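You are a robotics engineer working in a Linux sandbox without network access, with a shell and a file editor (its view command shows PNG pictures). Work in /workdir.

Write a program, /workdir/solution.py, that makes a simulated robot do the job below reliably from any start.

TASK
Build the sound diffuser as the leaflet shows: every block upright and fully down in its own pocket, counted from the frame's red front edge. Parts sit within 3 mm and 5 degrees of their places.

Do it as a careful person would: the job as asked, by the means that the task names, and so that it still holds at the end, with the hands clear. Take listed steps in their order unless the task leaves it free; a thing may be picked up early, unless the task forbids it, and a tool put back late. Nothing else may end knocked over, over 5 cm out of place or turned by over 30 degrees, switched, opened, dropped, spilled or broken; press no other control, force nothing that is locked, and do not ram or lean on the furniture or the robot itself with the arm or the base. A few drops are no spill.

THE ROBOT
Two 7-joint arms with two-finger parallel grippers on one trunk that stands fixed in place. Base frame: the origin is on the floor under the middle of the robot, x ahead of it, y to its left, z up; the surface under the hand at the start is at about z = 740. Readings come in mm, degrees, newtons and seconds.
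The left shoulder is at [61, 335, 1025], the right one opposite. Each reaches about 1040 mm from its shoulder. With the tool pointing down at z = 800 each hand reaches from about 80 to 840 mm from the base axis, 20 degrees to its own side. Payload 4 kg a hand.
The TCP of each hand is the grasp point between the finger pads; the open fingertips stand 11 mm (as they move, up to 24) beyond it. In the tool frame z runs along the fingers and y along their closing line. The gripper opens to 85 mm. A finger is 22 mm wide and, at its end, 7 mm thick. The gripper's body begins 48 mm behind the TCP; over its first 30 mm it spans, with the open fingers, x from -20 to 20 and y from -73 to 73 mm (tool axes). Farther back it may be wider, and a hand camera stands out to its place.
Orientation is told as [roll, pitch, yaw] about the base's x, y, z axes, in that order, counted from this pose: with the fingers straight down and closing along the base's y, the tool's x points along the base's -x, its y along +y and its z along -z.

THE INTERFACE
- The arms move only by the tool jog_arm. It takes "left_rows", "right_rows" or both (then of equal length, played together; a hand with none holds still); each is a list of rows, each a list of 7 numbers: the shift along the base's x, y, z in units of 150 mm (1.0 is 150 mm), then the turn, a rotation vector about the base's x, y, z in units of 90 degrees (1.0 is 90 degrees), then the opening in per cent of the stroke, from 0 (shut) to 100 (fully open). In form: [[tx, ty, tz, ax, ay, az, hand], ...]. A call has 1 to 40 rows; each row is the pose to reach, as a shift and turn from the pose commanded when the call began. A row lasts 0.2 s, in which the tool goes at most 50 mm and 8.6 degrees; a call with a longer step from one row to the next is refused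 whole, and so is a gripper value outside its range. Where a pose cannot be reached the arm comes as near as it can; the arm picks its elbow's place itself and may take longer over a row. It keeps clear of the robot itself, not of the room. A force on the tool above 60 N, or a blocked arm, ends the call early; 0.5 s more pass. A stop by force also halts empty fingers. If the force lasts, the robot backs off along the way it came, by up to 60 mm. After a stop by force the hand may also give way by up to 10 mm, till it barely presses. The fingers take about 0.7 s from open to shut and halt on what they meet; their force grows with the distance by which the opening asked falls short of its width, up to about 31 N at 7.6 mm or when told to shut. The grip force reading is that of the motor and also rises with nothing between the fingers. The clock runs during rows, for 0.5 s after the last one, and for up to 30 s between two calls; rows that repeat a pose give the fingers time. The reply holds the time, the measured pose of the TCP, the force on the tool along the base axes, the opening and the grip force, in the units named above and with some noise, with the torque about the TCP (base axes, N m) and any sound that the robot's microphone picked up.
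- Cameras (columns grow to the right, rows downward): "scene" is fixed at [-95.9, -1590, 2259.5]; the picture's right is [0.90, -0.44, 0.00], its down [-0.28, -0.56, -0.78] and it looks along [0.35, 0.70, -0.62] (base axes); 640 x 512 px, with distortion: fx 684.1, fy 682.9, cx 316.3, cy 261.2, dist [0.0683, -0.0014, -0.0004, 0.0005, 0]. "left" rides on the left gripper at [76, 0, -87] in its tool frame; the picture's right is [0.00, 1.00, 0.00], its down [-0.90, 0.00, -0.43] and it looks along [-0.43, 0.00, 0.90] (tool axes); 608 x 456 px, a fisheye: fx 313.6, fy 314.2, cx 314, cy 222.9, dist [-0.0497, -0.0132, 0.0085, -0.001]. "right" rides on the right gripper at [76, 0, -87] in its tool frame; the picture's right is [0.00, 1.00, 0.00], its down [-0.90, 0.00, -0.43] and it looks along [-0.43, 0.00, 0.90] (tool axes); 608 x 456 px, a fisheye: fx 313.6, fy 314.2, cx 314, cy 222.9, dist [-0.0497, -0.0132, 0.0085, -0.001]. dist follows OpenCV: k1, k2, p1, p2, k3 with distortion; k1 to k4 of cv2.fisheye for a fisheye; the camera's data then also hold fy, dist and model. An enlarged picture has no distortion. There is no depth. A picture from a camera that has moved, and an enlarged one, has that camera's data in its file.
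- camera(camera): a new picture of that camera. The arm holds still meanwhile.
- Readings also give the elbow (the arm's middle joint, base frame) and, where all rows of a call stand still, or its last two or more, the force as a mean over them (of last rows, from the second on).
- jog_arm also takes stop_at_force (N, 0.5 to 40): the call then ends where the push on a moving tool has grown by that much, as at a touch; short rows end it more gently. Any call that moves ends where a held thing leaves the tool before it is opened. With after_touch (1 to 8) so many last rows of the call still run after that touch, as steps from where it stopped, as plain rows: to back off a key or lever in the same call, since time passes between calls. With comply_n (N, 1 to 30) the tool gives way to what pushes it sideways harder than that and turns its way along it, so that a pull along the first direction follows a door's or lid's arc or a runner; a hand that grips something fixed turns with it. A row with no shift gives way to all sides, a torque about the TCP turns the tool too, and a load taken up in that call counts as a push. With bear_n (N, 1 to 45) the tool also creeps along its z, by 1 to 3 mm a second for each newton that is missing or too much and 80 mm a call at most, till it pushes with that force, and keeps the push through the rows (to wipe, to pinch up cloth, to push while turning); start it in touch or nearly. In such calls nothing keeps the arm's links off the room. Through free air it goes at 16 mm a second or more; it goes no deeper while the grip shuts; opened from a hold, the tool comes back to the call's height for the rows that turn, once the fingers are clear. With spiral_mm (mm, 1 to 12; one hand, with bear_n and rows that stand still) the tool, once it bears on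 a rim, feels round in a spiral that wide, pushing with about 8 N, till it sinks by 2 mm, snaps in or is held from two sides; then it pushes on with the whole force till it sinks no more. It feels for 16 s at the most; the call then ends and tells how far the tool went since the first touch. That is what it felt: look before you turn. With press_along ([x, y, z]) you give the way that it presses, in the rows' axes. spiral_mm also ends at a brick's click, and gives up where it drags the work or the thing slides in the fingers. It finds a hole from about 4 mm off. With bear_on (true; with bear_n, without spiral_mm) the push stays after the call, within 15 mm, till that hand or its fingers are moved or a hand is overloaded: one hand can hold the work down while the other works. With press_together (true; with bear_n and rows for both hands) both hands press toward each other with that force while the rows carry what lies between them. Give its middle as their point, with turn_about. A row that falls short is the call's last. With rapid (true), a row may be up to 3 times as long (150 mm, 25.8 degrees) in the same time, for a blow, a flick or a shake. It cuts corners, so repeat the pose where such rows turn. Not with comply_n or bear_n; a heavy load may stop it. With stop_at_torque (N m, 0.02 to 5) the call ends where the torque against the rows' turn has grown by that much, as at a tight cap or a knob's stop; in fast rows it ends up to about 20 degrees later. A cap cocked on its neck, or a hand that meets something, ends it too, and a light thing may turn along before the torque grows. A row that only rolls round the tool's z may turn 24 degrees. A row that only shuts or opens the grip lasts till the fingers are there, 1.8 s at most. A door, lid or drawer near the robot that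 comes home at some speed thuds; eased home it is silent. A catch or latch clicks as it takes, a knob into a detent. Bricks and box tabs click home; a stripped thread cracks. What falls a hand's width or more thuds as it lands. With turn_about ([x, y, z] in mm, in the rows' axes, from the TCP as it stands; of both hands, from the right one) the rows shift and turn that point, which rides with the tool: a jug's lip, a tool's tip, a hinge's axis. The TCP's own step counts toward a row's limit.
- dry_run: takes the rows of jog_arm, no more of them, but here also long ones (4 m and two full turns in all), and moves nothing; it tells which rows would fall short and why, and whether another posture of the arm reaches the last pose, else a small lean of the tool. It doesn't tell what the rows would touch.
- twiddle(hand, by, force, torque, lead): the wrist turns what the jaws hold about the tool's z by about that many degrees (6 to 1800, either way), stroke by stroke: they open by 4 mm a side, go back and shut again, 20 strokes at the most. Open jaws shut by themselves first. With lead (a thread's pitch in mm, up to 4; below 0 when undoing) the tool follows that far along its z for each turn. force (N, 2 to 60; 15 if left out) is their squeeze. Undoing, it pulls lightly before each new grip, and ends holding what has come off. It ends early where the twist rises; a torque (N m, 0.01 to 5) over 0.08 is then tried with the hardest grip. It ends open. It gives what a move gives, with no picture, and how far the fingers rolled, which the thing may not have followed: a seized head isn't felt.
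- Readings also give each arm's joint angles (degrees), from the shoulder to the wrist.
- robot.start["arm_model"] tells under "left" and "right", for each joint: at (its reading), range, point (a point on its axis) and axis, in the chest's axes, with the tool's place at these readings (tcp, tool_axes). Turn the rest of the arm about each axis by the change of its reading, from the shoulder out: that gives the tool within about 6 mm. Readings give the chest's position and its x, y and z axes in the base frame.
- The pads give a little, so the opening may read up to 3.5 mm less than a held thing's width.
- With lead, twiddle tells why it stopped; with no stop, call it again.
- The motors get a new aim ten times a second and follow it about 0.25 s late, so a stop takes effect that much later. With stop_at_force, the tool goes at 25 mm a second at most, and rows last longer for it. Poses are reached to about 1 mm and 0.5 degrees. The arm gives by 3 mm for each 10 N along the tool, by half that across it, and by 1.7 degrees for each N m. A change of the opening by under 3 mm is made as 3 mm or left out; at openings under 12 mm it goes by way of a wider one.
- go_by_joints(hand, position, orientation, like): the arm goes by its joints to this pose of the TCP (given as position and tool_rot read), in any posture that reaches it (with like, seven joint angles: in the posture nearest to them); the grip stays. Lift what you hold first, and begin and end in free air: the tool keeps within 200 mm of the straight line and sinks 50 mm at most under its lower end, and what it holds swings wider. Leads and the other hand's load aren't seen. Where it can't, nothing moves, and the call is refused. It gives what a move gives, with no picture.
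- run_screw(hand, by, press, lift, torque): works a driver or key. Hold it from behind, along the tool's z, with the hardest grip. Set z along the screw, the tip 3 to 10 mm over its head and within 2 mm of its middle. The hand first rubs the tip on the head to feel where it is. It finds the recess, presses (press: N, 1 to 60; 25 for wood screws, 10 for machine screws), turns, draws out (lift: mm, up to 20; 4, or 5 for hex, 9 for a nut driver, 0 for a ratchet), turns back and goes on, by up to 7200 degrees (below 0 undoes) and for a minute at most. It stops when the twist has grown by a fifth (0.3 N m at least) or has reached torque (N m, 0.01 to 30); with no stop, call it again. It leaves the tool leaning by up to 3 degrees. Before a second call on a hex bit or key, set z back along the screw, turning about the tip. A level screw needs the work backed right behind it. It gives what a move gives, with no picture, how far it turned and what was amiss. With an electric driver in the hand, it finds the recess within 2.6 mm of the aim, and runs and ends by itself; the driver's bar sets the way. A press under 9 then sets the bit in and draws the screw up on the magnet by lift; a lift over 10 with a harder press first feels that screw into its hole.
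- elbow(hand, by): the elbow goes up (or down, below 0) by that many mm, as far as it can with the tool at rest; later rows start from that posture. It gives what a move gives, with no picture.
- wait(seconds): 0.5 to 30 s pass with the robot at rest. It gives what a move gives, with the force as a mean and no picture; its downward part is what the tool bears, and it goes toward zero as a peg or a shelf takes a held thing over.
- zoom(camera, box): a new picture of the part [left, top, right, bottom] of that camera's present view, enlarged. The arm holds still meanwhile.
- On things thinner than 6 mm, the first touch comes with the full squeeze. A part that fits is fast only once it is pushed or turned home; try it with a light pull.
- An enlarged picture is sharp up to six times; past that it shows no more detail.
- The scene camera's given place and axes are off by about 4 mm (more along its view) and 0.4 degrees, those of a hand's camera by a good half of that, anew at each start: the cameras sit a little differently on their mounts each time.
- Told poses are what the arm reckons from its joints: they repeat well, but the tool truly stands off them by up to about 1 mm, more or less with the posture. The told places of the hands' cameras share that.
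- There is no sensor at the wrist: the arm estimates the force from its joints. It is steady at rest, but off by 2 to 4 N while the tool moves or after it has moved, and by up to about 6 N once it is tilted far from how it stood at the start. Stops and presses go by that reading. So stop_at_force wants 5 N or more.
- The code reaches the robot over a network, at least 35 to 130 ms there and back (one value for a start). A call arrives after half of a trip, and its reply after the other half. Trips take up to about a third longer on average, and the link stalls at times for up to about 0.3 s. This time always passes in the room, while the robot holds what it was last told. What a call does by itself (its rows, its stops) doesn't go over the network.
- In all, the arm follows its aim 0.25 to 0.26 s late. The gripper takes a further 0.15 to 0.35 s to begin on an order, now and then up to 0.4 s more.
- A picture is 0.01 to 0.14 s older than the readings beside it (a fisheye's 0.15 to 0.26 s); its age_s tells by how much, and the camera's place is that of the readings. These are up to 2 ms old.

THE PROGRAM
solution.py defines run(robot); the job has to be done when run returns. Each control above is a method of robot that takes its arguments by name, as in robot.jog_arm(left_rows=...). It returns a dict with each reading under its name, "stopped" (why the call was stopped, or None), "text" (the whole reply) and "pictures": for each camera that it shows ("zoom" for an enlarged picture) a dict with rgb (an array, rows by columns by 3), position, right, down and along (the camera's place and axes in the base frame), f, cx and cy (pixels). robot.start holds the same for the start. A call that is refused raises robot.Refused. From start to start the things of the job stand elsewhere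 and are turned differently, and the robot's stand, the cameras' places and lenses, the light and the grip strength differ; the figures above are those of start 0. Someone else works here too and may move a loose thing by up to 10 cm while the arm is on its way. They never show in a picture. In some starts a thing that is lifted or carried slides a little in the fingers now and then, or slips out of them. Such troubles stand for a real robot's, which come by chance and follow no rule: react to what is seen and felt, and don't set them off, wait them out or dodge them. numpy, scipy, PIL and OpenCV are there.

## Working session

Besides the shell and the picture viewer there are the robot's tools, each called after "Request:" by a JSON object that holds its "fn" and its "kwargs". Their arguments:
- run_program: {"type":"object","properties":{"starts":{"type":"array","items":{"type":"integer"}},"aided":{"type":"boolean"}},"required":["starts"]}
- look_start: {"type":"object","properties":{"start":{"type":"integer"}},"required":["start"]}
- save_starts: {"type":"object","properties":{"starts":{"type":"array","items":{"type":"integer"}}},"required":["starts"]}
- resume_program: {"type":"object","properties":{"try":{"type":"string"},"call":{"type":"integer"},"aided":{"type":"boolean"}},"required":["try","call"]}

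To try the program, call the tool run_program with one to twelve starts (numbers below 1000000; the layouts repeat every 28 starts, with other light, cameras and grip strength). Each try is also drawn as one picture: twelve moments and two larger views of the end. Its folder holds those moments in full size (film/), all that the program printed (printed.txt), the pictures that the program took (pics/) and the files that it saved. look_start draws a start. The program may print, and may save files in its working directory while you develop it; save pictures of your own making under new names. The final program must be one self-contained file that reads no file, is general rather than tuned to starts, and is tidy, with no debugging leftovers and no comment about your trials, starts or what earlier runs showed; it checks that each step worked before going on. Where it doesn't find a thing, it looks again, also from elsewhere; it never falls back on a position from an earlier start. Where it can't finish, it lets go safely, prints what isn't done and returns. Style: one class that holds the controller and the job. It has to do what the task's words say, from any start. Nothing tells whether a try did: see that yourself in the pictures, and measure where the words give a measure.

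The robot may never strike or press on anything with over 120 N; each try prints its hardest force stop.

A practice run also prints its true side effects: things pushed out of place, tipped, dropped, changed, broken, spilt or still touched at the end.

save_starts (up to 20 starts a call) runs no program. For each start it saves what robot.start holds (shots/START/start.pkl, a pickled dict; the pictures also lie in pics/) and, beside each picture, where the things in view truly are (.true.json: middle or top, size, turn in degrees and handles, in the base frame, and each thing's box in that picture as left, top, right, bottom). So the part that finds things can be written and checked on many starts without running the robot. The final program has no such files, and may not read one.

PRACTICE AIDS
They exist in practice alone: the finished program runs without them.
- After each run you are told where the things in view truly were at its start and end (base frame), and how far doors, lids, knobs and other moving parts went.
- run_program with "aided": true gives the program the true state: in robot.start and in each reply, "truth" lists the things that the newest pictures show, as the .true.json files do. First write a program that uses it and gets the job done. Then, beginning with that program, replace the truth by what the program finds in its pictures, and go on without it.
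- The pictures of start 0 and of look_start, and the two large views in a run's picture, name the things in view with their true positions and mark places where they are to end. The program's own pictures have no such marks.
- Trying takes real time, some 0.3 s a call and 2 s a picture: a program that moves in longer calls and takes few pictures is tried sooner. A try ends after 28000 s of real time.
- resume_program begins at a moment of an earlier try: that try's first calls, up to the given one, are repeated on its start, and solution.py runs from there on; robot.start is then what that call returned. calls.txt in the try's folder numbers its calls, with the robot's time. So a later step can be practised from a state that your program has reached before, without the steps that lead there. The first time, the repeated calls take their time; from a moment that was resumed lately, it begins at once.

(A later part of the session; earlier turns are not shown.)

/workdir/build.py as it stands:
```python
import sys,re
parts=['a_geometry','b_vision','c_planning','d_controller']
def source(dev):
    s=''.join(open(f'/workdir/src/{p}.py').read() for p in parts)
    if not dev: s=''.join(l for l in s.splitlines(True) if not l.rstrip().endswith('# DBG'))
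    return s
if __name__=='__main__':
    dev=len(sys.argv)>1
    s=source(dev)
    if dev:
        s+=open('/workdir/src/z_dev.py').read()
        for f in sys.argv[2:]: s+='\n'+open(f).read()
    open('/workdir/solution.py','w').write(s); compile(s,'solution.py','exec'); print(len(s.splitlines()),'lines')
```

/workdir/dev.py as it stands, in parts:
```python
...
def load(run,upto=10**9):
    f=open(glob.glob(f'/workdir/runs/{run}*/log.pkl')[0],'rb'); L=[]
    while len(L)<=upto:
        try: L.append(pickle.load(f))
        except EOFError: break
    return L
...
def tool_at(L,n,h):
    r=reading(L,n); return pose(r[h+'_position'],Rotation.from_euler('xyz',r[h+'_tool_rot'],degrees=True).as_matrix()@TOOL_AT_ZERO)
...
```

```bash
cd /workdir && sed -n 330,660p src/d_controller.py && cat src/z_dev.py && cat dev.py
```

```text
    def strain(self, hand, tool):
        """How awkward a tool pose is for an arm; infinite where the arm can't take it."""
        arm = tool.centre - WRIST * tool.axes[:, 2] - self.shoulder[hand]
        length, swing = np.linalg.norm(arm), wrapped(bearing(tool.axes[:, 0]) - bearing(arm))
        refused = any(hand == other and np.less(apart(tool, failed), (15, 5)).all() for other, failed in self.unreachable)
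        if refused or not 320 < length < 715 or arm[0] < 120 or abs(swing) > 105 or tool.axes[2, 2] > -0.55:
            return np.inf
        return (max(0.0, length - 620) / 80) ** 2 + (swing / 100) ** 2

    def approaches(self, place, grip, openings, but=None):
        """For each hand, its best way to have this grip on a block at the place: tool pose, opening and cost."""
        things, top, best = self.things(but), self.ceiling() + HEIGHTS[place.kind], {}
        for block in alike(place):
            tool = carried(grip, block)
            lifted = changed(tool, centre=np.array([*tool.centre[:2], top]))
            strains = {hand: self.strain(hand, tool) + self.strain(hand, lifted) for hand in HANDS}
            if min(strains.values()) == np.inf:
                continue
            shut = hand_clearance(tool, SIDE, things)
            for opening in openings:
                room = min(shut, hand_clearance(tool, opening, things))
                for hand, strain in strains.items():
                    cost = strain + 6 / room + (openings[0] - opening) / 8 if room > 2 else np.inf
                    if cost < (best[hand].cost if hand in best else np.inf):
                        best[hand] = SimpleNamespace(tool=tool, opening=opening, cost=cost)
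                if room >= min(shut, 12):
                    break
        return best

    def ways(self, place, openings, but=None):
        """The approaches to a place by hand and lean."""
        return {(hand, lean): way for lean in LEANS
                for hand, way in self.approaches(place, grip_on(place.kind, lean), openings, but).items()}

    def transfer(self, block, picks, puts, cell=None):
        """The cheapest move that takes a block and puts it down with the same hand and grip, or None."""
        moves = [SimpleNamespace(block=block, cell=cell, hand=hand, lean=lean, pick=pick, put=puts[hand, lean],
                                 cost=pick.cost + puts[hand, lean].cost + ((lean - 18) / 22) ** 2)
                 for (hand, lean), pick in picks.items() if (hand, lean) in puts]
        return min(moves, key=lambda move: move.cost, default=None)

    def spare_spots(self, kind, near):
        """Free places on the table for a block, the nearest first."""
        things = self.things()
        for spot in sorted(table_grid(SPARE_AREA, 40).reshape(-1, 3), key=lambda spot: np.linalg.norm(spot - near)):
            block = block_at(kind, spot + UP * HEIGHTS[kind] / 2, np.eye(3))
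            if clearance(skin(block, 20), things) > 35:
                yield block

    def detour(self, block, picks, pockets):
        """A move of a block to a free place from which it can go on to one of the pockets, if any are given."""
        for spot in itertools.islice(self.spare_spots(block.kind, SPARE_MIDDLE if pockets else block.centre), 25):
            ways = self.ways(spot, PICK_OPENINGS[:1])
            move = self.transfer(block, picks, ways)
            if move and (not pockets or any(self.transfer(spot, ways, puts) for puts in pockets)):
                return changed(move, spot=spot)
        return None

    def choose(self, kind, cells):
        """The next move: a block straight to its pocket, else to a handier place, else a neighbour out of its way."""
        blocks = [block for block in self.loose if block.kind == kind]
        picks = [self.ways(block, PICK_OPENINGS, but=block) for block in blocks]
        pockets = [self.ways(seated(kind, cell, self.frame), [RELEASE]) for cell in cells]
        moves = [[self.transfer(block, ways, puts, cell) for cell, puts in zip(cells, pockets)]
                 for block, ways in zip(blocks, picks)]
        if not blocks or not any(pockets):
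            return None
        pairs = zip(*linear_sum_assignment([[move.cost if move else 100 for move in row] for row in moves]))
        direct = [moves[i][j] for i, j in pairs if moves[i][j]]
        if direct:
            return min(direct, key=lambda move: move.cost + 3 * (move.hand != self.hand))
        for block, ways in zip(blocks, picks):
            move = ways and self.detour(block, ways, pockets)
            if move:
                return move
        for block in blocks:
            for other in sorted(self.loose, key=lambda other: apart(other, block)[0])[1:5]:
                ways = self.ways(other, PICK_OPENINGS, but=other)
                move = ways and apart(other, block)[0] < 150 and self.detour(other, ways, [])
                if move:
                    return move
        return None

    def rehearse(self, move):
        """Asks the robot whether the arm can follow a move, and notes the pose that it can't reach."""
        top, path = self.ceiling() + HEIGHTS[move.block.kind], [self.aim[self.hand]]
        for tool in (move.pick.tool, move.put.tool):
            lifted = changed(tool, centre=np.array([*tool.centre[:2], top]))
            path += [*line(path[-1], lifted, 150)[::-3][::-1], tool, lifted]
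            reply = self.robot.dry_run(**self.rows(path[1:]))
            if "row" in str(reply.get(f"{self.hand} hand would fall short")):
                dbg("rehearse", reply["text"][:200], tool.centre, bearing(tool.axes[:, 0]), move.lean)  # DBG
                self.unreachable.append((self.hand, tool))
                return False
        return True

    # ------------------------------------------------------------ picking up

    def pick(self, move):
        """Looks at the move's block and its neighbours, grips it and lifts it; tells whether it is held."""
        self.opening[self.hand] = move.pick.opening
        if not self.travel(move.pick.tool):
            self.unreachable.append((self.hand, move.pick.tool))
            return False
        view = self.look()
        block = self.track(move.block, [view])
        neighbours = [other for other in self.loose if other is not block and apart(other, move.block)[0] < 200]
        if not all([block] + [self.track(other, [view]) for other in neighbours]):
            return False
        if apart(block, self.frame)[0] < 280:
            self.locate_frame([view])
        way = self.approaches(block, grip_on(block.kind, move.lean), PICK_OPENINGS, but=block).get(self.hand)
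        dbg("  look", block.centre - move.block.centre, block.support, block.visible, way and way.opening)  # DBG
        if not way or not np.less(apart(way.tool, move.pick.tool), (25, 15)).all():
            return False

        self.opening[self.hand] = way.opening
        if self.move(self.above(way.tool)) and self.feel(way.tool) < 3 and self.play([way.tool] * 2):
            close = self.track(block, [self.look(GRIP_ZOOM)])
            if close: dbg("  close", close.centre - block.centre, apart(close, block)[1], close.support, close.visible)  # DBG
            if not close or not np.less(apart(close, block), (4, 8)).all():
                self.rise()
                return False
            block = close
            self.set_fingers(0.0)
            if abs(self.width() - SIDE) < 3.5:
                self.forget(block)
                self.held = squeezed(relative(block, self.tool()))
                self.rise()
                return self.holding()
            dbg("  width", self.width())  # DBG
            self.set_fingers(way.opening)
        self.rise()
        self.forget(block)
        self.last_seen = block.centre
        return False

    def holding(self, view=None):
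        """Checks by the fingers, and in a picture if one is given, that the block is held, and measures how."""
        if self.held and self.width() > SIDE - 5 and view:
            block = fit_held(self.held_block()[0], self.tool(), view)
            dbg("  held", relative(block, self.tool()).centre - self.held.centre, turn_between(self.held.axes, relative(block, self.tool()).axes), block.support, block.visible)  # DBG
            if block.support > 0.4:
                self.held = relative(block, self.tool())
        if self.held and self.width() <= SIDE - 5:
            dbg("DROPPED", self.held.kind, self.tool().centre, self.width())  # DBG
            self.held, self.last_seen = None, self.tool().centre
            self.opening[self.hand] = PICK_OPENINGS[0]
        return self.held is not None

    # ------------------------------------------------------------ putting down

    def way_to(self, place):
        """The working hand's approach with its block to a place, or None."""
        return self.approaches(place, relative(ORIGIN, self.held), [RELEASE]).get(self.hand)

    def tool_for(self, place):
        """The tool pose that brings the held block to a place by the least turn."""
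        return carried(relative(ORIGIN, self.held), nearest_alike(place, self.held_block()[0].axes))

    def release(self):
        self.held = None
        self.set_fingers(RELEASE)
        self.rise()

    def set_down(self, spot=None):
        """Stands the held block on a free place of the table."""
        spots = itertools.chain([spot] if spot else [], self.spare_spots(self.held.kind, SPARE_MIDDLE))
        for spot in itertools.islice(spots, 40):
            way = self.way_to(spot)
            arrived = way and self.travel(shifted(way.tool, -45 * level(bearing(way.tool.axes[:, 0]))))
            view = self.look() if arrived else None
            if not self.holding(view):
                return
            patch = changed(spot, centre=np.array([*spot.centre[:2], TABLE]), half=np.array([32, 32, 0.5]))
            if not arrived or not colour_share(patch, "table", [view], self.things() + self.held_block()) > 0.6:
                continue
            goal = self.tool_for(spot)
            if self.move(self.above(goal)) and self.feel(shifted(goal, -UP)) < 8 and self.holding():
                self.release()
                self.loose.append(spot)
                return
            self.rise()
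            if not self.holding():
                return
        raise RuntimeError("no free place was reached to put a block down")

    def line_up(self, place, offset):
        """Brings the held block's foot over the pocket, allowing for how the tool truly stands."""
        self.move(shifted(self.tool_for(place), offset), step=10)
        for share in (1.0, 0.7, 0.0):
            block = nearest_alike(self.held_block()[0], place.axes)
            miss = (place.centre + offset - block.centre + block.axes[:, 2] * block.half[2]) * [1, 1, 0]
            dbg("  miss", miss)  # DBG
            if np.abs(miss).max() < 0.6 or not share:
                break
            self.move(shifted(self.aim[self.hand], share * miss * (np.abs(miss) > 0.5)))

    def insert(self, cell):
        """From just over the rim, measures, aims and lowers the held block; tells whether it went home."""
        kind = self.held.kind
        for along, aside in NUDGES:
            view = self.look(POCKET_ZOOM)
            if not self.holding(view):
                return False
            frame = fit_frame(self.frame, self.filled, [view], self.loose + self.held_block(),
                              spread=(1, 1, 0.7, 0, 0, 0.2), reaches=(3, 2, 1.5))
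            dbg("  low", relative(frame, self.frame).centre, apart(frame, self.frame)[1], frame.support, frame.visible, frame.errors[:2])  # DBG
            if frame.support < 0.3 and frame.visible > 40:
                return False
            self.frame = frame
            place, heading = seated(kind, cell, self.frame), bearing(self.tool().axes[:, 0])
            self.line_up(place, along * level(heading) + aside * level(heading + 90) + UP * OVER_RIM)
            over = self.aim[self.hand]
            self.feel(shifted(over, -UP * (OVER_RIM + 1)), step=2)
            self.play([self.aim[self.hand]])
            if not self.holding(self.look(POCKET_ZOOM)):
                return False
            gap = bottom_of(self.held_block()[0]) - bottom_of(place)
            dbg("  insert", along, aside, "gap", gap, self.reading[f"{self.hand}_ft_force"])  # DBG
            if gap < 5:
                return True
            self.move(over, step=10)
        return False

    def place(self, cell):
        """Carries the held block to its pocket and seats it; where that fails, it goes back on the table."""
        kind = self.held.kind
        for _ in range(4):
            way = self.way_to(seated(kind, cell, self.frame))
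            if not way:
                break
            before = self.frame
            arrived = self.travel(shifted(way.tool, -45 * level(bearing(way.tool.axes[:, 0]))))
            view = self.look()
            if not self.holding(view):
                return
            if not arrived:
                self.unreachable.append((self.hand, way.tool))
                continue
            if not self.locate_frame([view]):
                self.travel(shifted(self.aim[self.hand], [-80, 0, 50]))
                self.locate_frame([view, self.look()])
                continue
            dbg("  hover", relative(self.frame, before).centre, apart(self.frame, before)[1])  # DBG
            goal = self.tool_for(seated(kind, cell, self.frame))
            if apart(self.frame, before)[0] > 15 or hand_clearance(goal, SIDE, self.things()) < 0.5:
                continue
            over = shifted(goal, UP * OVER_RIM)
            if self.move(self.above(goal)) and self.feel(over) < 3 and self.play([over] * 2) and self.insert(cell):
                self.release()
                self.filled[cell] = kind
                view = self.look()
                self.locate_frame([view])
                self.check_seats([cell], [view])
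                return
            self.rise()
            if not self.holding():
                return
        self.set_down()

    # ------------------------------------------------------------ the job

    def fill(self, kind):
        """One step of the leaflet: all blocks of a kind into their pockets."""
        for _ in range(MOVES_PER_KIND):
            self.search()
            cells = [cell for cell in CELLS if self.plan[cell] == kind and cell not in self.filled]
            move = cells and self.choose(kind, cells)
            if not move:
                return
            dbg(int(self.reading["clock"]), kind, move.block.centre, "->", move.cell, move.hand, move.lean, round(bearing(move.pick.tool.axes[:, 0])), round(bearing(move.put.tool.axes[:, 0])), move.cost)  # DBG
            self.use(move.hand)
            if self.rehearse(move) and self.pick(move):
                if move.cell:
                    self.place(move.cell)
                else:
                    self.set_down(move.spot)

    def inspect(self):
        """Looks at the finished frame from two sides."""
        x, y = self.frame.centre[:2]
        views = []
        for aside in (-70, 70):
            self.travel(pose([x - 70, y + aside, 940], attitude(0, 35)))
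            views.append(self.look(FRAME_ZOOM))
        if self.locate_frame(views):
            self.check_seats(list(self.filled), views)

    def build(self):
        self.prepare()
        for _ in range(2):
            for kind in HEIGHTS:
                self.fill(kind)
            self.inspect()
            if len(self.filled) == len(CELLS):
                break

    def leave(self):
        """Lets go of what is held, low over the table if no place is found for it, and takes the hands away."""
        if self.held:
            try:
                self.set_down()
            except RuntimeError:
                self.feel(shifted(self.aim[self.hand], UP * (TABLE - bottom_of(self.held_block()[0]))))
                self.release()
        self.park()

    def run(self):
        try:
            self.build()
        except (RuntimeError, self.robot.Refused) as reason:
            print(f"Stopped: {reason}.")
            dbg(traceback.format_exc())  # DBG
        self.leave()
        empty = [f"column {column + 1}, row {row + 1}" for column, row in CELLS if (column, row) not in self.filled]
        print(f"Not done: no block is seated in {'; '.join(empty)}." if empty else "All blocks are seated.")


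def run(robot):
    DiffuserBuilder(robot).run()


# ---- development wrapper
import pickle, traceback, time
np.set_printoptions(suppress=True, precision=2, linewidth=200)
_LOG = open("debug.txt", "w")
LIMIT, SEARCHES = 1300, 8
_COUNT = {"search": 0}
def dbg(*a):
    if a[0] == "missing": _COUNT["search"] += 1
    print(*[round(float(x), 2) if isinstance(x, (float, np.floating)) else x for x in a], file=_LOG, flush=True)
class _Proxy:
    def __init__(s, robot):
        s._r = robot; s.start = robot.start; s.Refused = robot.Refused; s.f = open("log.pkl", "wb"); s.n = 0
        s._put("start", {}, robot.start)
    def _put(s, name, kw, r):
        r = dict(r)
        if r.get("pictures"):
            r["pictures"] = {k: {**p, "rgb": cv2.imencode(".png", p["rgb"])[1]} for k, p in r["pictures"].items()}
        pickle.dump((name, kw, r), s.f); s.f.flush()
    def __getattr__(s, name):
        def call(**kw):
            s.n += 1
            try: r = getattr(s._r, name)(**kw)
            except s.Refused as e:
                s._put(name, kw, {"refused": str(e)}); raise
            s._put(name, kw, r)
            if r.get("clock", 0) > LIMIT or _COUNT["search"] > SEARCHES: raise SystemError("dev limit")
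            if name in ("camera", "zoom"): _LOG.write(f"[{s.n}]")
            return r
        return call
def run(robot):
    t0 = time.time()
    b = DiffuserBuilder(_Proxy(robot))
    try: b.run()
    except Exception: dbg(traceback.format_exc()); print(traceback.format_exc()[-600:])
    print("clock", b.reading["clock"], "real", round(time.time() - t0))
import sys,pickle,traceback,time,os,glob
sys.path.insert(0,'/workdir')
import build,mont
exec(build.source(True))
np.set_printoptions(suppress=True,precision=2,linewidth=200)
def dbg(*a): print(*[round(float(x),2) if isinstance(x,(float,np.floating)) else x for x in a])
def load(run,upto=10**9):
    f=open(glob.glob(f'/workdir/runs/{run}*/log.pkl')[0],'rb'); L=[]
    while len(L)<=upto:
        try: L.append(pickle.load(f))
        except EOFError: break
    return L
def dec(r):
    r=dict(r)
    if r.get('pictures'): r['pictures']={k:{**p,'rgb':cv2.imdecode(p['rgb'],1)} for k,p in r['pictures'].items()}
    return r
def reading(L,n):
    while 'left_position' not in L[n][2]: n-=1
    return L[n][2]
def tool_at(L,n,h):
    r=reading(L,n); return pose(r[h+'_position'],Rotation.from_euler('xyz',r[h+'_tool_rot'],degrees=True).as_matrix()@TOOL_AT_ZERO)
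def V(L,n,mounts=None):
    name,kw,r=L[n]; h=kw['camera']; r=dec(r); st=dec(L[0][2])
    tool=tool_at(L,n,h)
    v=make_view(r['pictures']['zoom' if name=='zoom' else h],white_balance(st['pictures'][h]),[carried(b,tool) for b in finger_boxes(reading(L,n)[h+'_opening'])])
    v.hand=h; v.tool=tool; v.truth=r.get('truth')
    if mounts: v.camera=carried(mounts[h],v.told)
    return v
PAL={'cream':(255,255,150),'orange':(255,120,0),'teal':(0,220,200),'brown':(150,0,200),'red':(255,0,0),'table':(40,60,140)}
def paint(v):
    o=sum(v.colours[k][...,None]*np.array(c) for k,c in PAL.items())+np.maximum(v.colours['wood']-v.colours['cream'],0)[...,None]*np.array([90,130,30])
    return np.clip(o,0,255).astype(np.uint8)
def bright(v,g=0.7): return np.ascontiguousarray((np.clip(v.rgb/255,0,1)**g*255).astype(np.uint8))
def draw(im,v,parts,blockers=(),reach=1.5,s=1):
    t=trace(v,parts,reach,list(blockers))
    for row,p in zip(t,project(v,t[:,:3])):
        ok=row[8]*(abs(row[6])<2*row[7])
        cv2.circle(im,(int(round(p[0]*s)),int(round(p[1]*s))),2,(0,255,0) if ok>.5 else (255,255,0) if row[8]>.5 else (255,0,255),-1)
    return im
def true_block(t):
    k=t['name'].split()[0]; return block_at(k,t['centre'],turned(UP*t['yaw']))
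class Diverged(BaseException): pass
class Replay:
    class Refused(Exception): pass
    def __init__(s,L,n=0): s.L=L; s.n=n; s.start=dec(L[0][2])
    def __getattr__(s,name):
        def call(**kw):
            s.n+=1
            if s.n>=len(s.L) or s.L[s.n][0]!=name: raise Diverged(s.n,name)
            r=s.L[s.n][2]
            if 'refused' in r: raise s.Refused(r['refused'])
            if name in('camera','zoom'): print(f'[{s.n}]',end='')
            return dec(r)
        return call
```

```bash
cd /workdir && ls runs/009_start4 runs/009_start4/film; cut -c1-170 runs/009_start4/debug.txt | grep -v "^  miss" | sed -n 1,260p
```

```text
runs/009_start4:
calls.txt
debug.txt
film
film.png
log.pkl
pics
printed.txt
solution.py

runs/009_start4/film:
00_0s.png
01_39s.png
02_64s.png
03_109s.png
04_160s.png
05_225s.png
06_280s.png
07_392s.png
08_541s.png
09_712s.png
10_790s.png
11_922s.png
[6][8][10][12][15][17][19][21]frame [654.02  44.82 740.  ] -96.71 0.5
[23][25][28][30]mount left [0.64 0.49 1.77] [ 0.04 -0.24  0.09] 0.78
[33][35][38][40]mount right [1.24 1.   2.46] [ 0.04  0.1  -0.03] 0.77
[42]plan (np.float32(1.0), ['obcto', 'tcbob', 'ctobc', 'botct'])
[44]plan (np.float32(0.29127494), ['ccccc', 'ccccc', 'ccccc', 'ccccc'])
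[46]plan None
[48]plan (np.float32(0.47977424), ['obcto', 'tcbob', 'ctobc', 'botct'])
leaflet [899.59  13.46 858.53] [-0.78 -0.12  0.61]
missing {'cream': 0, 'orange': 0, 'teal': 0, 'brown': 0}
78 cream [ 459.22 -141.8   757.  ] -> (4, 1) right 18 29 -7 2.33
[52]  look [-0.36  0.46 -0.  ] 1.0 36 62.0
[56]  close [ 0.62 -0.24 -0.  ] 0.32 0.78 36
[60]  held [-0.45 -0.27 -0.04] [-0.  0.  0.] 0.59 66
  hover [-0.14  2.08 -0.39] 0.36
[64]  held [-6.15 -0.17  3.86] [ -0.  -11.2   0. ] 0.86 48
  low [ 0.63 -0.5   0.21] 0.02 0.97 163 [0.1  0.08]
stopped stopped in row 9 (right hand): the force on the tool changed by as much as was asked; the commanded pose now lies on the row's line, as far along as t [614.6 -42.
[68]  held [-1.35 -0.12  1.19] [-0.  0.  0.] 0.79 48
  insert 0 0 gap 0.21 [-0.7, -0.9, 1.1]
[71]  seat (4, 1) [-2.88  0.64  2.11] 0.5 0.64 36
120 cream [ 575.35 -378.05  757.  ] -> (0, 1) right 33 0 83 3.38
[75]  look [-0.06  0.15 -0.  ] 1.0 36 62.0
[79]  close [ 0.05 -0.13 -0.  ] 0.3 0.86 36
[83]  held [ 0.95 -1.09  0.38] [-0.01  0.    0.  ] 0.79 48
  hover [-0.1   0.07  0.32] 0.05
stopped stopped in row 2 (right hand): the held thing left the tool; the commanded pose is now the measured one [640.7 132.1 874.4]
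DROPPED cream [640.4 132.3 898.4] 0.0
[90][92][94][96]  seat (4, 1) [-2.71 -0.48  0.65] 2.28 0.54 119
missing {'cream': 0, 'orange': 0, 'teal': 0, 'brown': 0}
159 cream [454.44 328.34 757.  ] -> (3, 0) left 8 12 -7 2.33
[100]  look [-0.79 -1.27 -0.  ] 1.0 36 62.0
[104]  close [0. 0. 0.] 0.0 1.0 36
[108]  held [-0.6  -0.31  1.89] [-0.    0.01  0.  ] 0.94 64
  hover [ 0.12  0.22 -1.05] 0.02
[112]  held [ 0.22  0.39 -1.1 ] [ 0.   -0.01  0.  ] 0.78 64
  low [ 0.27 -0.13  0.73] 0.0 0.9 135 [0.09 0.09]
[116]  held [-3.51  0.07  3.43] [-0.   -4.57  0.  ] 0.84 64
  insert 0 0 gap -6.12 [0.3, -0.5, 0.1]
[119]  seat (3, 0) [0.16 0.05 0.17] 0.23 1.0 36
194 cream [619.36 475.4  757.  ] -> (2, 3) left 18 -56 -7 3.57
[123]  look [-1.02  0.13 -0.  ] 1.0 36 62.0
[127]  close [ 0.01  0.67 -0.  ] 0.06 0.94 34
[131]  held [-0.3  -0.13  0.07] [ 0.    0.01 -0.  ] 0.76 64
  hover [-0.4  -0.17  0.66] 0.01
[135]  held [-1.47  0.18  1.73] [-0.01  1.67  0.01] 0.86 64
  low [ 0.19 -0.4   0.01] 0.02 0.7 103 [0.12 0.14]
[139]  held [-3.95  0.16  1.99] [  0.   -10.97   0.  ] 0.86 48
  insert 0 0 gap -7.62 [-0.2, -1.7, -1.6]
[142]  seat (2, 3) [ 0.14 -0.18 -0.69] 0.22 0.98 36
230 cream [539.4  289.89 757.  ] -> (1, 2) left 8 83 -7 4.1
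[146]frame not shown 0.29 20
  look [-0.28  0.39 -0.  ] 1.0 36 62.0
[150]  close [ 0.44 -0.46 -0.  ] 0.21 0.82 40
[154]  held [-0.5   0.04  2.25] [ 0.    0.01 -0.  ] 0.86 64
  hover [ 0.5  -0.37  0.25] 0.05
[158]  held [ 0.06  0.41 -0.57] [0.   2.01 0.  ] 0.81 64
  low [-0.17  0.09  0.11] 0.03 0.91 141 [0.1  0.09]
[164]  held [-2.45 -0.47  2.5 ] [ 0.   -6.46 -0.01] 0.83 64
  insert 0 0 gap -5.92 [-0.5, 0.4, 1.3]
[167]  seat (1, 2) [ 0.12  0.44 -0.62] 0.03 0.85 36
270 orange [505.06 231.17 768.  ] -> (2, 1) left 18 5 -7 0.81
[171]  look [ 0.14 -0.04 -0.  ] 0.94 36 62.0
[175]  close [ 0.34 -0.06 -0.  ] 0.48 0.78 36
stopped stopped in row 5 (left hand): the held thing left the tool; the commanded pose is now the measured one [500.5 230.4 899.4]
DROPPED orange [500.  230.2 921.4] 0.0
[180][182][184][186]  seat (4, 1) [-1.08  2.21  4.54] 90.04 0.47 78
unseated (4, 1)
found orange [489.76 214.4  768.  ] 0.0 0.87
missing {'cream': 1, 'orange': 0, 'teal': 0, 'brown': 0}
[188][190][192][194][197][199][201][203]missing {'cream': 0, 'orange': 0, 'teal': 0, 'brown': 0}
317 orange [ 664.55 -147.73  768.  ] -> (4, 3) right 25 4 -7 1.43
[207]  look [ 0.23  0.   -0.  ] 0.83 36 62.0
[211]  close [ 0.17  0.26 -0.  ] 0.56 0.92 36
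[215]  held [-0.9  -0.75  1.19] [-0.01  0.   -0.  ] 0.89 48
  hover [-0.7   0.37  0.41] 0.03
[219]  held [ 0.31  0.39 -1.18] [ 0. -0.  0.] 0.94 48
  low [ 0.79 -0.37 -0.15] 0.0 0.76 59 [0.19 0.21]
[225]  held [0.01 0.08 0.13] [ 0. -0. -0.] 0.92 48
  insert 0 0 gap -0.85 [-1.6, -1.3, 1.7]
[228]  seat (4, 3) [-0.52  0.22  0.1 ] 0.45 0.94 36
353 orange [ 607.97 -217.38  768.  ] -> (3, 2) right 18 3 -7 1.58
[232]  look [ 0.99  0.45 -0.  ] 1.0 36 62.0
[236]  close [-0.15 -0.13 -0.  ] 0.23 0.92 36
[240]  held [-0.78 -0.15  1.45] [-0. -0.  0.] 0.85 66
  hover [1.61 0.28 0.38] 0.03
[244]  held [-0.57 -0.18 -0.49] [-0.    0.01  0.  ] 0.83 66
  low [-0.21 -0.73 -0.14] 0.03 0.9 127 [0.09 0.11]
[250]  held [-0.64 -0.24  1.  ] [-0.   -0.01 -0.  ] 0.92 66
  insert 0 0 gap -2.18 [-0.5, 0.2, 1.2]
[253]  seat (3, 2) [ 0.03  0.34 -0.01] 0.15 1.0 36
387 orange [ 529.53 -133.25  768.  ] -> (2, 1) left 18 -62 -7 0.89
[259]  look [ 0.88 -0.39 -0.  ] 1.0 36 62.0
[263]  close [ 0.13 -0.25 -0.  ] 0.08 0.92 36
[267]  held [-1.51 -0.4   1.83] [-0.    0.01 -0.  ] 0.84 66
  hover [ 0.33 -0.63  0.15] 0.09
[271]  held [-0.66  0.5  -0.37] [0.   0.01 0.  ] 0.67 65
  low [ 0.05 -0.62  0.47] 0.1 0.76 198 [0.07 0.09]
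[275]  held [-0.81 -0.2   1.29] [-0. -0.  0.] 0.89 65
  insert 0 0 gap -1.84 [0.8, -0.6, -1.3]
[278]  seat (2, 1) [-0.59  0.15 -2.08] 0.18 1.0 36
426 orange [489.31 214.61 768.  ] -> (0, 3) left 18 6 -7 1.01
[282]  look [ 0.43 -0.03 -0.  ] 0.92 36 62.0
[286]  close [ 0.48  0.19 -0.  ] 0.75 0.75 36
[290]  held [-1.    0.12  2.1 ] [-0.   -0.01  0.  ] 0.85 66
  hover [ 0.46  0.27 -0.29] 0.24
[294]  held [ 0.44  0.16 -1.21] [0.   0.01 0.  ] 0.85 66
  low [-0.31  0.07 -0.11] 0.02 0.54 63 [0.22 0.17]
[298]  held [-1.38  0.2   0.96] [ 0.   -0.01  0.  ] 0.82 66
  insert 0 0 gap -2.02 [0.4, 0.1, -1.2]
[301]  seat (0, 3) [-0.19 -0.41 -1.35] 0.11 1.0 36
456 orange [ 494.71 -282.62  768.  ] -> (1, 0) left 25 -69 -7 1.08
[305]  look [ 0.91 -0.44 -0.  ] 0.83 36 62.0
[309]  close [ 0.07  0.09 -0.  ] 1.13 0.97 36
[313]  held [-1.89 -0.11  4.16] [-0.  0.  0.] 0.87 48
  hover [ 0.1   0.05 -0.68] 0.03
[317]  held [-1.91  0.13  1.85] [-0.  0.  0.] 0.84 48
  low [ 0.24 -0.24  0.42] 0.0 0.91 160 [0.1  0.09]
[321]  held [-0.   -0.19 -1.58] [-0. -0. -0.] 0.85 48
  insert 0 0 gap 0.43 [-1.5, -0.2, -2.5]
[324]  seat (1, 0) [-0.31  0.45 -2.02] 0.18 0.99 36
488 teal [624.7  397.44 779.  ] -> (0, 2) left 18 3 -7 0.64
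[328]  look [ 0.11  0.8  -0.  ] 0.72 36 62.0
[332]  close [-0.34  0.18 -0.  ] 0.38 1.0 36
[336]  held [-0.74 -0.31  0.81] [-0.    0.01  0.01] 0.88 68
  hover [-0.77 -0.04  0.09] 0.08
[340]  held [-0.22  0.26  0.5 ] [0. 0. 0.] 0.88 68
  low [ 0.37 -0.19 -0.13] 0.0 0.82 132 [0.11 0.11]
[345]  held [-0.44  0.04 -0.16] [ 0.   -0.02  0.  ] 0.99 68
  insert 0 0 gap -0.58 [1.2, -0.5, -1.9]
[348]  seat (0, 2) [-0.78 -0.53 -3.14] 0.58 0.97 36
519 teal [623.82 221.02 779.  ] -> (1, 1) left 18 15 -7 2.18
[352]  look [1.84 1.15 0.  ] 0.72 36 62.0
[356]  close [-0.91 -0.24 -0.  ] 0.87 0.94 34
[360]  held [-0.53  0.05  0.79] [-0.   -0.03  0.  ] 0.91 66
  hover [-0.14  0.9  -0.77] 0.05
[364]  held [-0.47  0.1   0.9 ] [-0.   -0.01  0.  ] 0.98 66
  low [ 0.14 -0.33  0.09] 0.05 0.74 200 [0.11 0.11]
[368]  held [-1.01 -0.11  0.3 ] [ 0.   -0.02  0.  ] 0.91 66
  insert 0 0 gap -1.18 [0.1, -0.7, 0.1]
[371]  seat (1, 1) [ 0.12 -0.16 -0.46] 0.22 0.94 36
549 teal [662.93 310.38 779.  ] -> (2, 0) left 18 76 -7 3.69
[375]frame not shown 0.92 13
  look [ 0.13  0.84 -0.  ] 0.8 36 62.0
[379]  close [ 0.03 -0.5  -0.  ] 0.07 0.83 36
[383]  held [-0.11  0.14  1.  ] [-0.   -0.01  0.  ] 0.91 68
  hover [ 0.46  0.03 -0.86] 0.18
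[387]  held [0.   0.21 0.13] [ 0.   -0.    0.01] 0.97 68
  low [ 0.2  -0.41  0.62] 0.0 0.66 183 [0.11 0.1 ]
[391]  held [-1.31 -0.08  0.79] [-0.01 -0.03  0.  ] 0.95 68
  insert 0 0 gap -1.96 [0.0, 0.3, -1.0]
[394]  seat (2, 0) [-0.62 -0.42 -4.33] 0.12 0.86 36
582 teal [ 620.5  -298.53  779.  ] -> (4, 0) right 18 23 -7 0.99
[399]  look [0.53 0.54 0.  ] 0.92 36 62.0
[403]  close [-0.11  0.01 -0.  ] 0.25 1.0 36
stopped stopped in row 4 (right hand): the held thing left the tool; the commanded pose is now the measured one [ 616.2 -299.7  915.2]
DROPPED teal [ 616.8 -299.6  942. ] 0.0
[408][410][412][414]  seat (4, 1) [-2.89  0.61  1.39] 0.43 0.36 99
unseated (4, 1)
found teal [ 579.6  -348.82  760.  ] 90.0 0.88
missing {'cream': 1, 'orange': 0, 'teal': 0, 'brown': 0}
[416][418][420][422][425][427][429][431]missing {'cream': 0, 'orange': 0, 'teal': 0, 'brown': 0}
631 teal [ 681.   -371.49  779.  ] -> (4, 0) right 18 -30 -7 1.06
[436]  look [ 0.46  0.06 -0.  ] 0.75 36 62.0
[440]  close [-0.33 -0.54 -0.  ] 1.84 1.0 36
[444]  held [-0.18 -0.29  1.12] [-0.    0.01  0.  ] 0.84 68
  hover [-0.38  0.19 -1.14] 0.19
[448]  held [-0.52 -0.22  0.64] [-0.   -0.01  0.  ] 0.99 68
  low [ 0.17 -0.21  0.34] 0.04 0.71 130 [0.16 0.09]
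[452]  held [-0.66 -0.49  0.37] [-0.01 -0.02 -0.  ] 0.93 68
  insert 0 0 gap -1.43 [-1.2, -0.8, -0.4]
[455]  seat (4, 0) [ 0.17  0.43 -1.91] 0.06 0.86 36
666 teal [ 580.23 -349.33  760.  ] -> (3, 3) right 40 -91 -6 5.0
rehearse right hand would fall short: row 6, 7, 8 (row 6: joint 1, 6 at its end (1 is at the shoulder); short by 53.0 mm and 16.0 degrees; another posture of the arm reac
666 teal [ 580.23 -349.33  760.  ] -> (3, 3) right 40 89 -6 5.0
[461]  look [ 0.72 -0.22 -0.  ] 0.78 50 62.0
[465]  close [-1.07 -1.22  0.  ] 1.17 1.0 36
[470]  held [-0.24 -0.43  0.6 ] [-0.   -0.   -0.01] 0.57 48
  hover [-0.14  0.53 -0.02] 0.22
[474]  held [-1.14 -0.27 -0.73] [-0.  0. -0.] 0.98 48
  low [-0.18 -0.8  -0.06] 0.04 0.72 48 [0.14 0.28]
[478]  held [-0.01  0.15  1.1 ] [-0. -0.  0.] 0.98 48
  insert 0 0 gap -2.06 [-0.2, -0.1, -0.3]
[481]  seat (3, 3) [0.53 0.   0.67] 0.21 0.87 36
706 brown [ 697.95 -214.41  790.  ] -> (4, 2) right 18 7 -7 0.9
elbow 1183.1 1296.0 [ 0.38 -0.33 -0.26] None
[486]  look [ 1.25  0.   -0.  ] 1.0 36 62.0
[490]  close [-0.16 -0.56 -0.  ] 0.45 0.92 36
stopped stopped in row 4 (right hand): the held thing left the tool; the commanded pose is now the measured one [ 643.5 -102.   964.6]
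[494]DROPPED brown [ 643.5 -102.   964.6] 17.6
[496][498][500][502]  seat (1, 0) [-0.15  1.26 -2.  ] 0.33 0.91 53
  seat (4, 1) [-2.01  0.85  2.85] 0.09 0.45 109
found brown [ 572.4  -147.99  760.  ] 90.0 0.94
missing {'cream': 0, 'orange': 0, 'teal': 0, 'brown': 0}
732 brown [697.85 231.87 790.  ] -> (3, 1) left 18 -6 -7 0.73
[507]  look [ 0.46 -1.41 -0.  ] 0.86 36 62.0
[511]  close [ 0.05 -0.12 -0.  ] 0.16 0.94 36
[515]  held [-0.18 -0.03  0.92] [ 0.   -0.02  0.  ] 0.77 70
  hover [-1.1   1.38 -0.41] 0.23
[519]  held [-1.16  0.2   0.39] [-0.01 -0.01  0.  ] 0.85 70
  low [ 0.13 -0.59  0.11] 0.21 0.55 224 [0.11 0.13]
[525]  held [-0.43  0.04  0.48] [-0.01 -0.01 -0.  ] 0.89 70
  insert 0 0 gap -0.39 [1.0, -1.0, -2.8]
[528]frame not shown 0.42 194
  seat (3, 1) [ 0.16 -0.1  -0.99] 0.71 0.92 36
770 brown [756.43 315.54 790.  ] -> (1, 3) left 25 -12 -7 0.76
[533]  look [-0.41 -0.1   0.  ] 0.86 36 62.0
[537]  close [-0.06 -0.04 -0.  ] 0.1 0.94 36
[541]  held [-1.18 -0.21  1.46] [-0.  0. -0.] 0.78 48
  hover [-0.2   0.1  -0.54] 0.11
[545]  held [-0.33  0.45  0.11] [ 0.01 -0.    0.  ] 0.9 48
  low [ 0.14 -0.51 -0.05] 0.0 0.78 80 [0.12 0.2 ]
[550]  held [ 0.39 -0.28 -0.  ] [-0. -0. -0.] 0.94 48
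  insert 0 0 gap -0.37 [0.5, -0.2, -1.7]
[553]  seat (1, 3) [ 0.13  0.51 -0.73] 0.69 0.81 36
804 brown [688.49 379.01 790.  ] -> (2, 2) left 18 16 -7 0.94
[557]  look [-0.47 -0.09 -0.  ] 1.0 36 62.0
[561]  close [-0.13 -0.34 -0.  ] 0.38 1.0 36
[565]  held [-0.41 -0.22  0.74] [-0.01 -0.02  0.  ] 0.79 70
  hover [ 0.28  0.12 -0.46] 0.14
[569]  held [-0.72  0.19  0.88] [-0.  0.  0.] 0.87 70
  low [ 0.29 -0.36 -0.22] 0.12 0.6 147 [0.13 0.16]
[573]  held [-0.97  0.13  0.68] [-0.01 -0.04 -0.  ] 0.79 70
  insert 0 0 gap -0.96 [0.2, -0.1, -0.6]
[576]  seat (2, 2) [ 0.34 -0.31  2.49] 0.85 0.87 36
835 brown [ 760.12 -133.29  790.  ] -> (0, 0) left 40 -29 -7 1.93
[580]frame not shown 0.44 14
  look [ 0.49 -0.32 -0.  ] 0.92 36 62.0
[584]  close [-0.63 -0.6  -0.  ] 0.08 0.86 36
[588]  held [-1.34 -0.06  1.15] [-0.  0.  0.] 0.7 48
  hover [ 0.1  -0.73  0.3 ] 0.1
[592]  held [-0.57 -0.21  0.62] [-0.  0. -0.] 0.82 48
  low [-0.02 -0.35 -0.2 ] 0.01 0.74 134 [0.2  0.12]
[597]  held [-0.37  0.15 -0.06] [0. 0. 0.] 0.82 48
  insert 0 0 gap -0.15 [0.2, -1.9, -2.8]
[600]  seat (0, 0) [ 0.18 -0.88 -1.08] 0.33 0.99 36
[602][604]  seat (0, 1) [ 1.2   4.23 -5.08] 0.11 0.77 51
unseated (0, 1)
  seat (2, 3) [ 0.08 -0.22  0.24] 0.57 0.45 32
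  seat (1, 2) [-0.74  0.13  1.07] 0.51 0.24 40
unseated (1, 2)
  seat (3, 2) [0.32 0.26 0.72] 0.31 0.46 44
  seat (2, 1) [ 0.   -0.09  1.88] 0.35 0.54 51
  seat (4, 0) [0.36 0.88 2.15] 0.28 0.74 47
  seat (1, 3) [-0.44  0.1  -0.18] 0.24 0.44 82
  seat (2, 2) [-0.38  0.2   0.56] 0.44 0.57 68
[606][608][611][613]  seat (2, 3) [ 0.66 -0.61  0.44] 0.12 0.48 76
  seat (4, 1) [0.37 0.22 6.46] 0.12 0.53 67
unseated (4, 1)
  seat (2, 2) [-0.17  0.23  0.12] 0.45 0.58 121
missing {'cream': 2, 'orange': 0, 'teal': 0, 'brown': 0}
[615][617][619][621][624][626][628][630]  seat (2, 3) [ 0.86 -0.55  1.49] 0.24 0.38 67
unseated (2, 3)
  seat (2, 2) [ 0.28  0.49 -0.68] 0.33 0.52 184
missing {'cream': 3, 'orange': 0, 'teal': 0, 'brown': 0}
Traceback (most recent call last):
  File "solution.py", line 1406, in run
    try: b.run()
         ~~~~~^^
  File "solution.py", line 1361, in run
    self.build()
```

```bash
cd /workdir && cat > tmp/t11.py <<'EOF'
exec(open('/workdir/dev.py').read())
import re
for run in sys.argv[1:]:
    L=load(run)
    print('=====',run,len(L))
    first=True
    cur=None
    for n,(name,kw,r) in enumerate(L):
        if name=='jog_arm':
            h='left' if 'left_rows' in kw else 'right'
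            if kw[h+'_rows'][0][6]==0 and cur is None and abs(r[h+'_opening']-40)<4: cur=dict(h=h,n=n,rel=[]); cur['w']=r[h+'_opening']; cur['f']=r[h+'_grip_force']
            elif cur and kw[h+'_rows'][0][6]>0:
                if cur['rel']: print(cur['n'],cur['h'],cur['w'],cur['f'],cur.get('kind'),*cur['rel'],cur.get('drop',''))
                cur=None
            if cur and r['stopped'] and 'left the tool' in r['stopped']: cur['drop']='DROP'
        if name in('camera','zoom') and cur and r.get('truth'):
            tool=tool_at(L,n,cur['h'])
            best=min(r['truth'],key=lambda t:np.linalg.norm(np.array(t.get('centre',[0,0,0]))-tool.centre))
            if first: print(best); first=False
            rel=(np.array(best['centre'])-tool.centre)@tool.axes
            if np.linalg.norm(rel)<80:
                cur['rel'].append(f"[{n}]{np.round(rel,1)}"); cur['kind']=best['name'].split()[0]
EOF
python3 tmp/t11.py 009_start4 009_start1 009_start0 009_start3
```

```text
===== 009_start4 632
{'name': 'cream diffuser block', 'centre': [574.0, -36.0, 875.0], 'size': [40.0, 40.0, 34.0], 'yaw': -96.0, 'tilt': 0, 'foot_top_z': [858.0, 892.0]}
57 right 40.0 36.3 cream [60][-3.  -0.6 23.9] [64][-2.6 -0.4 23.1] [68][-2.4 -0.1 23.3] 
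80 right 40.0 35.8 cream [83][-5.7 -0.  23.9] DROP
105 left 40.0 35.3 cream [108][-0.6 -0.2 23.2] [112][-0.7  0.2 23.1] [116][-0.9 -0.1 23.5] 
128 left 40.0 35.7 cream [131][-4.  -0.3 23.8] [135][-3.9 -0.5 23. ] [139][-3.7 -0.3 23.7] 
151 left 40.0 35.9 cream [154][-1.2  0.1 23.6] [158][-0.6 -0.2 23. ] [164][-0.5 -0.5 23.5] 
212 right 40.0 35.5 orange [215][-8.3 -0.7 34. ] [219][-7.7 -0.5 34.2] [225][-7.7 -0.5 34.2] 
237 right 40.0 35.7 orange [240][-5.9 -0.1 33.8] [244][-6.1 -0.2 34.5] [250][-5.4  0.1 34.3] 
264 left 40.0 35.4 orange [267][-7.1 -0.5 34.5] [271][-6.9 -0.4 34.5] [275][-6.9 -0.3 34.3] 
287 left 40.0 35.6 orange [290][-5.8 -0.4 34.8] [294][-6.   0.2 35.1] [298][-6.  -0.3 34.5] 
310 left 40.0 35.5 orange [313][-10.2  -0.4  37.3] [317][-10.1  -0.1  37.7] [321][-10.2   0.1  38.2] 
333 left 40.0 36.3 teal [336][-10.1  -0.   44.9] [340][-10.2  -0.5  45.4] [345][-10.6  -0.6  44.9] 
357 left 40.0 35.3 teal [360][-11.   -0.7  44.9] [364][-11.3   0.   45.3] [368][-10.9  -0.6  45.2] 
380 left 40.0 34.8 teal [383][-9.8 -0.1 44.9] [387][-8.9 -0.  45.4] [391][-8.9 -0.2 45.3] 
441 right 40.0 35.1 teal [444][-9.3 -0.5 45.1] [448][-9.1 -0.5 44.3] [452][-9.4 -1.  44.8] 
466 right 40.0 34.6 teal [470][-21.3  -0.5  40.3] [474][-22.1  -1.1  40.4] [478][-21.4  -1.1  41.2] 
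===== 009_start1 647
{'name': 'cream diffuser block', 'centre': [665.0, -207.0, 872.0], 'size': [40.0, 40.0, 34.0], 'yaw': 78.0, 'tilt': 0, 'foot_top_z': [855.0, 889.0]}
54 right 40.1 29.2 cream [57][-3.   0.8 27. ] [61][-3.2  1.1 26.7] [65][-2.9  0.4 26.6] 
77 right 40.1 28.5 cream [80][-4.2  0.8 25. ] [84][-4.4  0.9 24.6] [88][-3.8  0.9 24.5] 
100 right 40.1 27.8 cream [103][-5.3  0.3 24.1] [107][-4.6  0.9 24.9] [112][-5.3  0.8 24.2] 
125 left 40.1 28.6 cream [128][-4.8 -0.1 24.1] [132][-5.1  0.  24.6] [137][-5.2  0.4 24.2] 
167 left 40.1 28.2 cream [170][-5.  -0.4 23.6] [174][-4.5  0.3 24.2] [178][-5.  -0.1 23.9] 
200 right 40.1 27.6 orange [203][-7.8  0.7 35. ] [207][-7.4  0.6 35.7] [211][-7.6  0.5 35.2] 
223 right 40.1 28.6 orange [226][-5.6  0.1 34.3] [230][-5.6  1.1 34.6] [234][-5.8  1.  34.8] 
246 right 40.1 28.2 orange [249][-12.1   0.3  33.7] [253][-12.    0.5  34.1] [257][-11.1   0.8  34. ] 
269 right 40.1 28.9 orange [272][-6.1  0.3 35.1] [276][-6.1  0.2 34.3] [280][-6.3  1.  34.2] 
309 right 40.1 28.6 orange [312][-6.2  0.9 34.9] [316][-5.7  0.5 34.3] [320][-6.2  0.5 35. ] [322][-5.3  0.6 34.6] [328][-6.1  0.5 35. ] 
359 right 40.1 28.4 teal [362][-10.1   0.3  44.6] [366][-9.4  0.9 44.4] [370][-10.1   0.4  44.2] 
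382 right 40.1 29.0 teal [385][-13.5   0.8  44.1] [389][-13.6   0.5  44.3] [394][-13.2   0.2  44.2] 
407 left 40.1 28.5 teal [410][-10.6   0.1  44.7] [414][-10.7  -0.4  44.7] [418][-10.6  -0.3  45. ] 
430 left 40.1 28.8 teal [433][-18.2   0.   42.6] [437][-18.2   0.1  42.9] [441][-18.4   0.5  42.4] 
456 right 40.1 28.3 teal [460][-22.    1.2  41.1] [464][-22.    0.5  40.9] [468][-22.4   1.2  41.1] 
===== 009_start0 567
{'name': 'cream diffuser block', 'centre': [635.0, -145.0, 875.0], 'size': [40.0, 40.0, 34.0], 'yaw': -88.0, 'tilt': 0, 'foot_top_z': [858.0, 892.0]}
55 right 40.0 30.6 cream [58][-1.5 -1.  22.6] [62][-1.6 -1.1 22.8] [66][-1.1 -0.7 22.3] 
78 right 40.0 31.0 cream [81][-4.7 -1.4 23.7] [85][-3.7 -1.2 24. ] [89][-4.3 -1.1 24.6] 
102 left 40.0 30.6 cream [105][-3.6 -0.9 23.6] [109][-3.2 -0.4 23.4] [115][-2.7  0.2 23.2] [117][-2.8  0.2 23.8] [121][-2.7  0.2 23.9] 
133 left 40.0 30.3 cream [136][-5.8 -0.  23.8] [140][-5.8  0.2 24.3] [144][-5.2 -0.2 23.9] 
156 left 40.0 30.8 cream [159][-5.7 -0.1 23.5] [163][-5.9 -0.1 23.7] [167][-5.5  0.4 23.1] 
188 right 40.0 30.6 orange [191][-5.9 -0.8 34.3] [195][-5.6 -1.3 34.5] [201][-5.6 -0.5 35.1] 
214 right 40.0 30.4 orange [217][-7.1 -0.6 33.9] [221][-6.5 -1.2 33.9] [225][-6.9 -1.2 34.7] 
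237 right 40.0 30.7 orange [240][-6.1 -0.7 34.3] [244][-5.9 -0.5 34.5] [248][-5.9 -0.4 34.5] 
260 right 40.0 30.7 orange [263][-8.7 -0.8 34.7] [267][-8.2 -0.7 34.8] [273][-7.6 -0.8 35. ] 
286 left 40.0 30.5 orange [289][-12.5   0.3  34.4] [293][-12.2  -0.3  33.5] [298][-12.9  -0.1  33.5] 
310 left 40.0 31.2 teal [313][-14.3   0.1  44.8] [317][-14.5  -0.1  44.8] [321][-13.7   0.3  44.7] 
333 left 40.0 30.2 teal [336][-10.9   0.1  44.7] [340][-11.1  -0.3  45.2] [344][-11.7  -0.6  45.3] 
356 left 40.0 30.7 teal [359][-15.5  -0.2  44.5] [363][-15.   -0.5  44.1] [367][-15.4  -0.2  44.6] [369][-15.9  -0.3  44.3] [373][-15.7   0.2  43.6] 
386 right 40.0 30.5 teal [389][-8.9 -1.1 44.6] [393][-9.7 -0.5 45.2] [397][-9.5 -0.9 44.6] 
409 right 40.0 30.9 teal [412][-14.5  -0.4  44.1] [416][-14.5  -1.3  44.3] [420][-14.6  -1.2  43.6] 
===== 009_start3 575
{'name': 'cream diffuser block', 'centre': [545.0, -169.0, 875.0], 'size': [40.0, 40.0, 34.0], 'yaw': -177.0, 'tilt': 0, 'foot_top_z': [858.0, 892.0]}
54 right 40.0 37.7 cream [57][-6.6  0.6 22.6] [61][-6.4  0.8 22.7] [65][-6.7  0.4 22.8] 
77 right 40.0 37.8 cream [80][-5.4  1.1 22.5] [84][-4.4  1.1 22.9] [88][-4.9  1.2 22.5] 
100 right 40.0 37.4 cream [103][-4.9  0.2 23.2] [107][-5.4  0.8 23.4] [112][-5.5  0.3 23.1] 
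124 right 40.0 37.6 cream [127][-2.6  0.7 23. ] [131][-3.1  0.3 22. ] [136][-2.8  1.2 22.5] 
149 left 40.0 37.9 cream [152][-3.3  0.1 24. ] [156][-2.9  0.3 23.9] [160][-3.1  0.2 23.5] 
172 left 40.0 37.6 orange [175][-12.4  -0.3  33.4] [179][-12.1   0.5  33.2] [183][-12.6  -0.2  33.1] 
196 right 40.0 37.4 orange [199][-8.   1.3 34.6] [203][-8.2  1.  33.4] [207][-7.7  1.  34.3] 
219 right 40.0 37.2 orange [222][-8.3  0.1 33.9] [226][-7.7  0.8 33.9] [232][-7.9  0.3 33.9] 
244 right 40.0 37.1 orange [247][-8.1  0.6 33.8] [251][-8.4  1.2 33.8] [255][-8.4  0.5 33.2] 
267 right 40.0 37.4 orange [270][-8.7  0.7 34.1] [274][-8.5  1.1 33.7] [278][-8.4  1.  33.2] 
290 right 40.0 37.6 teal [293][-12.2   0.5  44.3] [297][-12.4   1.3  44. ] [302][-13.    0.7  43.7] 
314 right 40.0 38.4 teal [317][-11.9   0.   44.2] [321][-11.6   0.8  43.9] [325][-11.3   0.5  44. ] 
337 right 40.0 37.7 teal [340][-11.7   1.9  44.1] [344][-10.9   0.9  44.5] [348][-11.2   1.3  44.2] 
361 left 40.0 37.4 teal [365][-10.2   0.3  44.8] [369][-10.2   0.5  44.1] [373][-10.   -0.1  44.6] 
385 left 40.0 38.0 teal [388][-5.6  0.5 44.8] [392][-5.7  0.7 45. ] [396][-5.6  0.6 44.9] [398][-5.2  0.2 45.3] [403][-4.8 -0.  44.5] [405][-4.8  0.1 44.7] [410][-4.9  0.4 44.4] [412][-5.1  0.8 44.7] [416][-5.1 -0.3 44.7] 
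```

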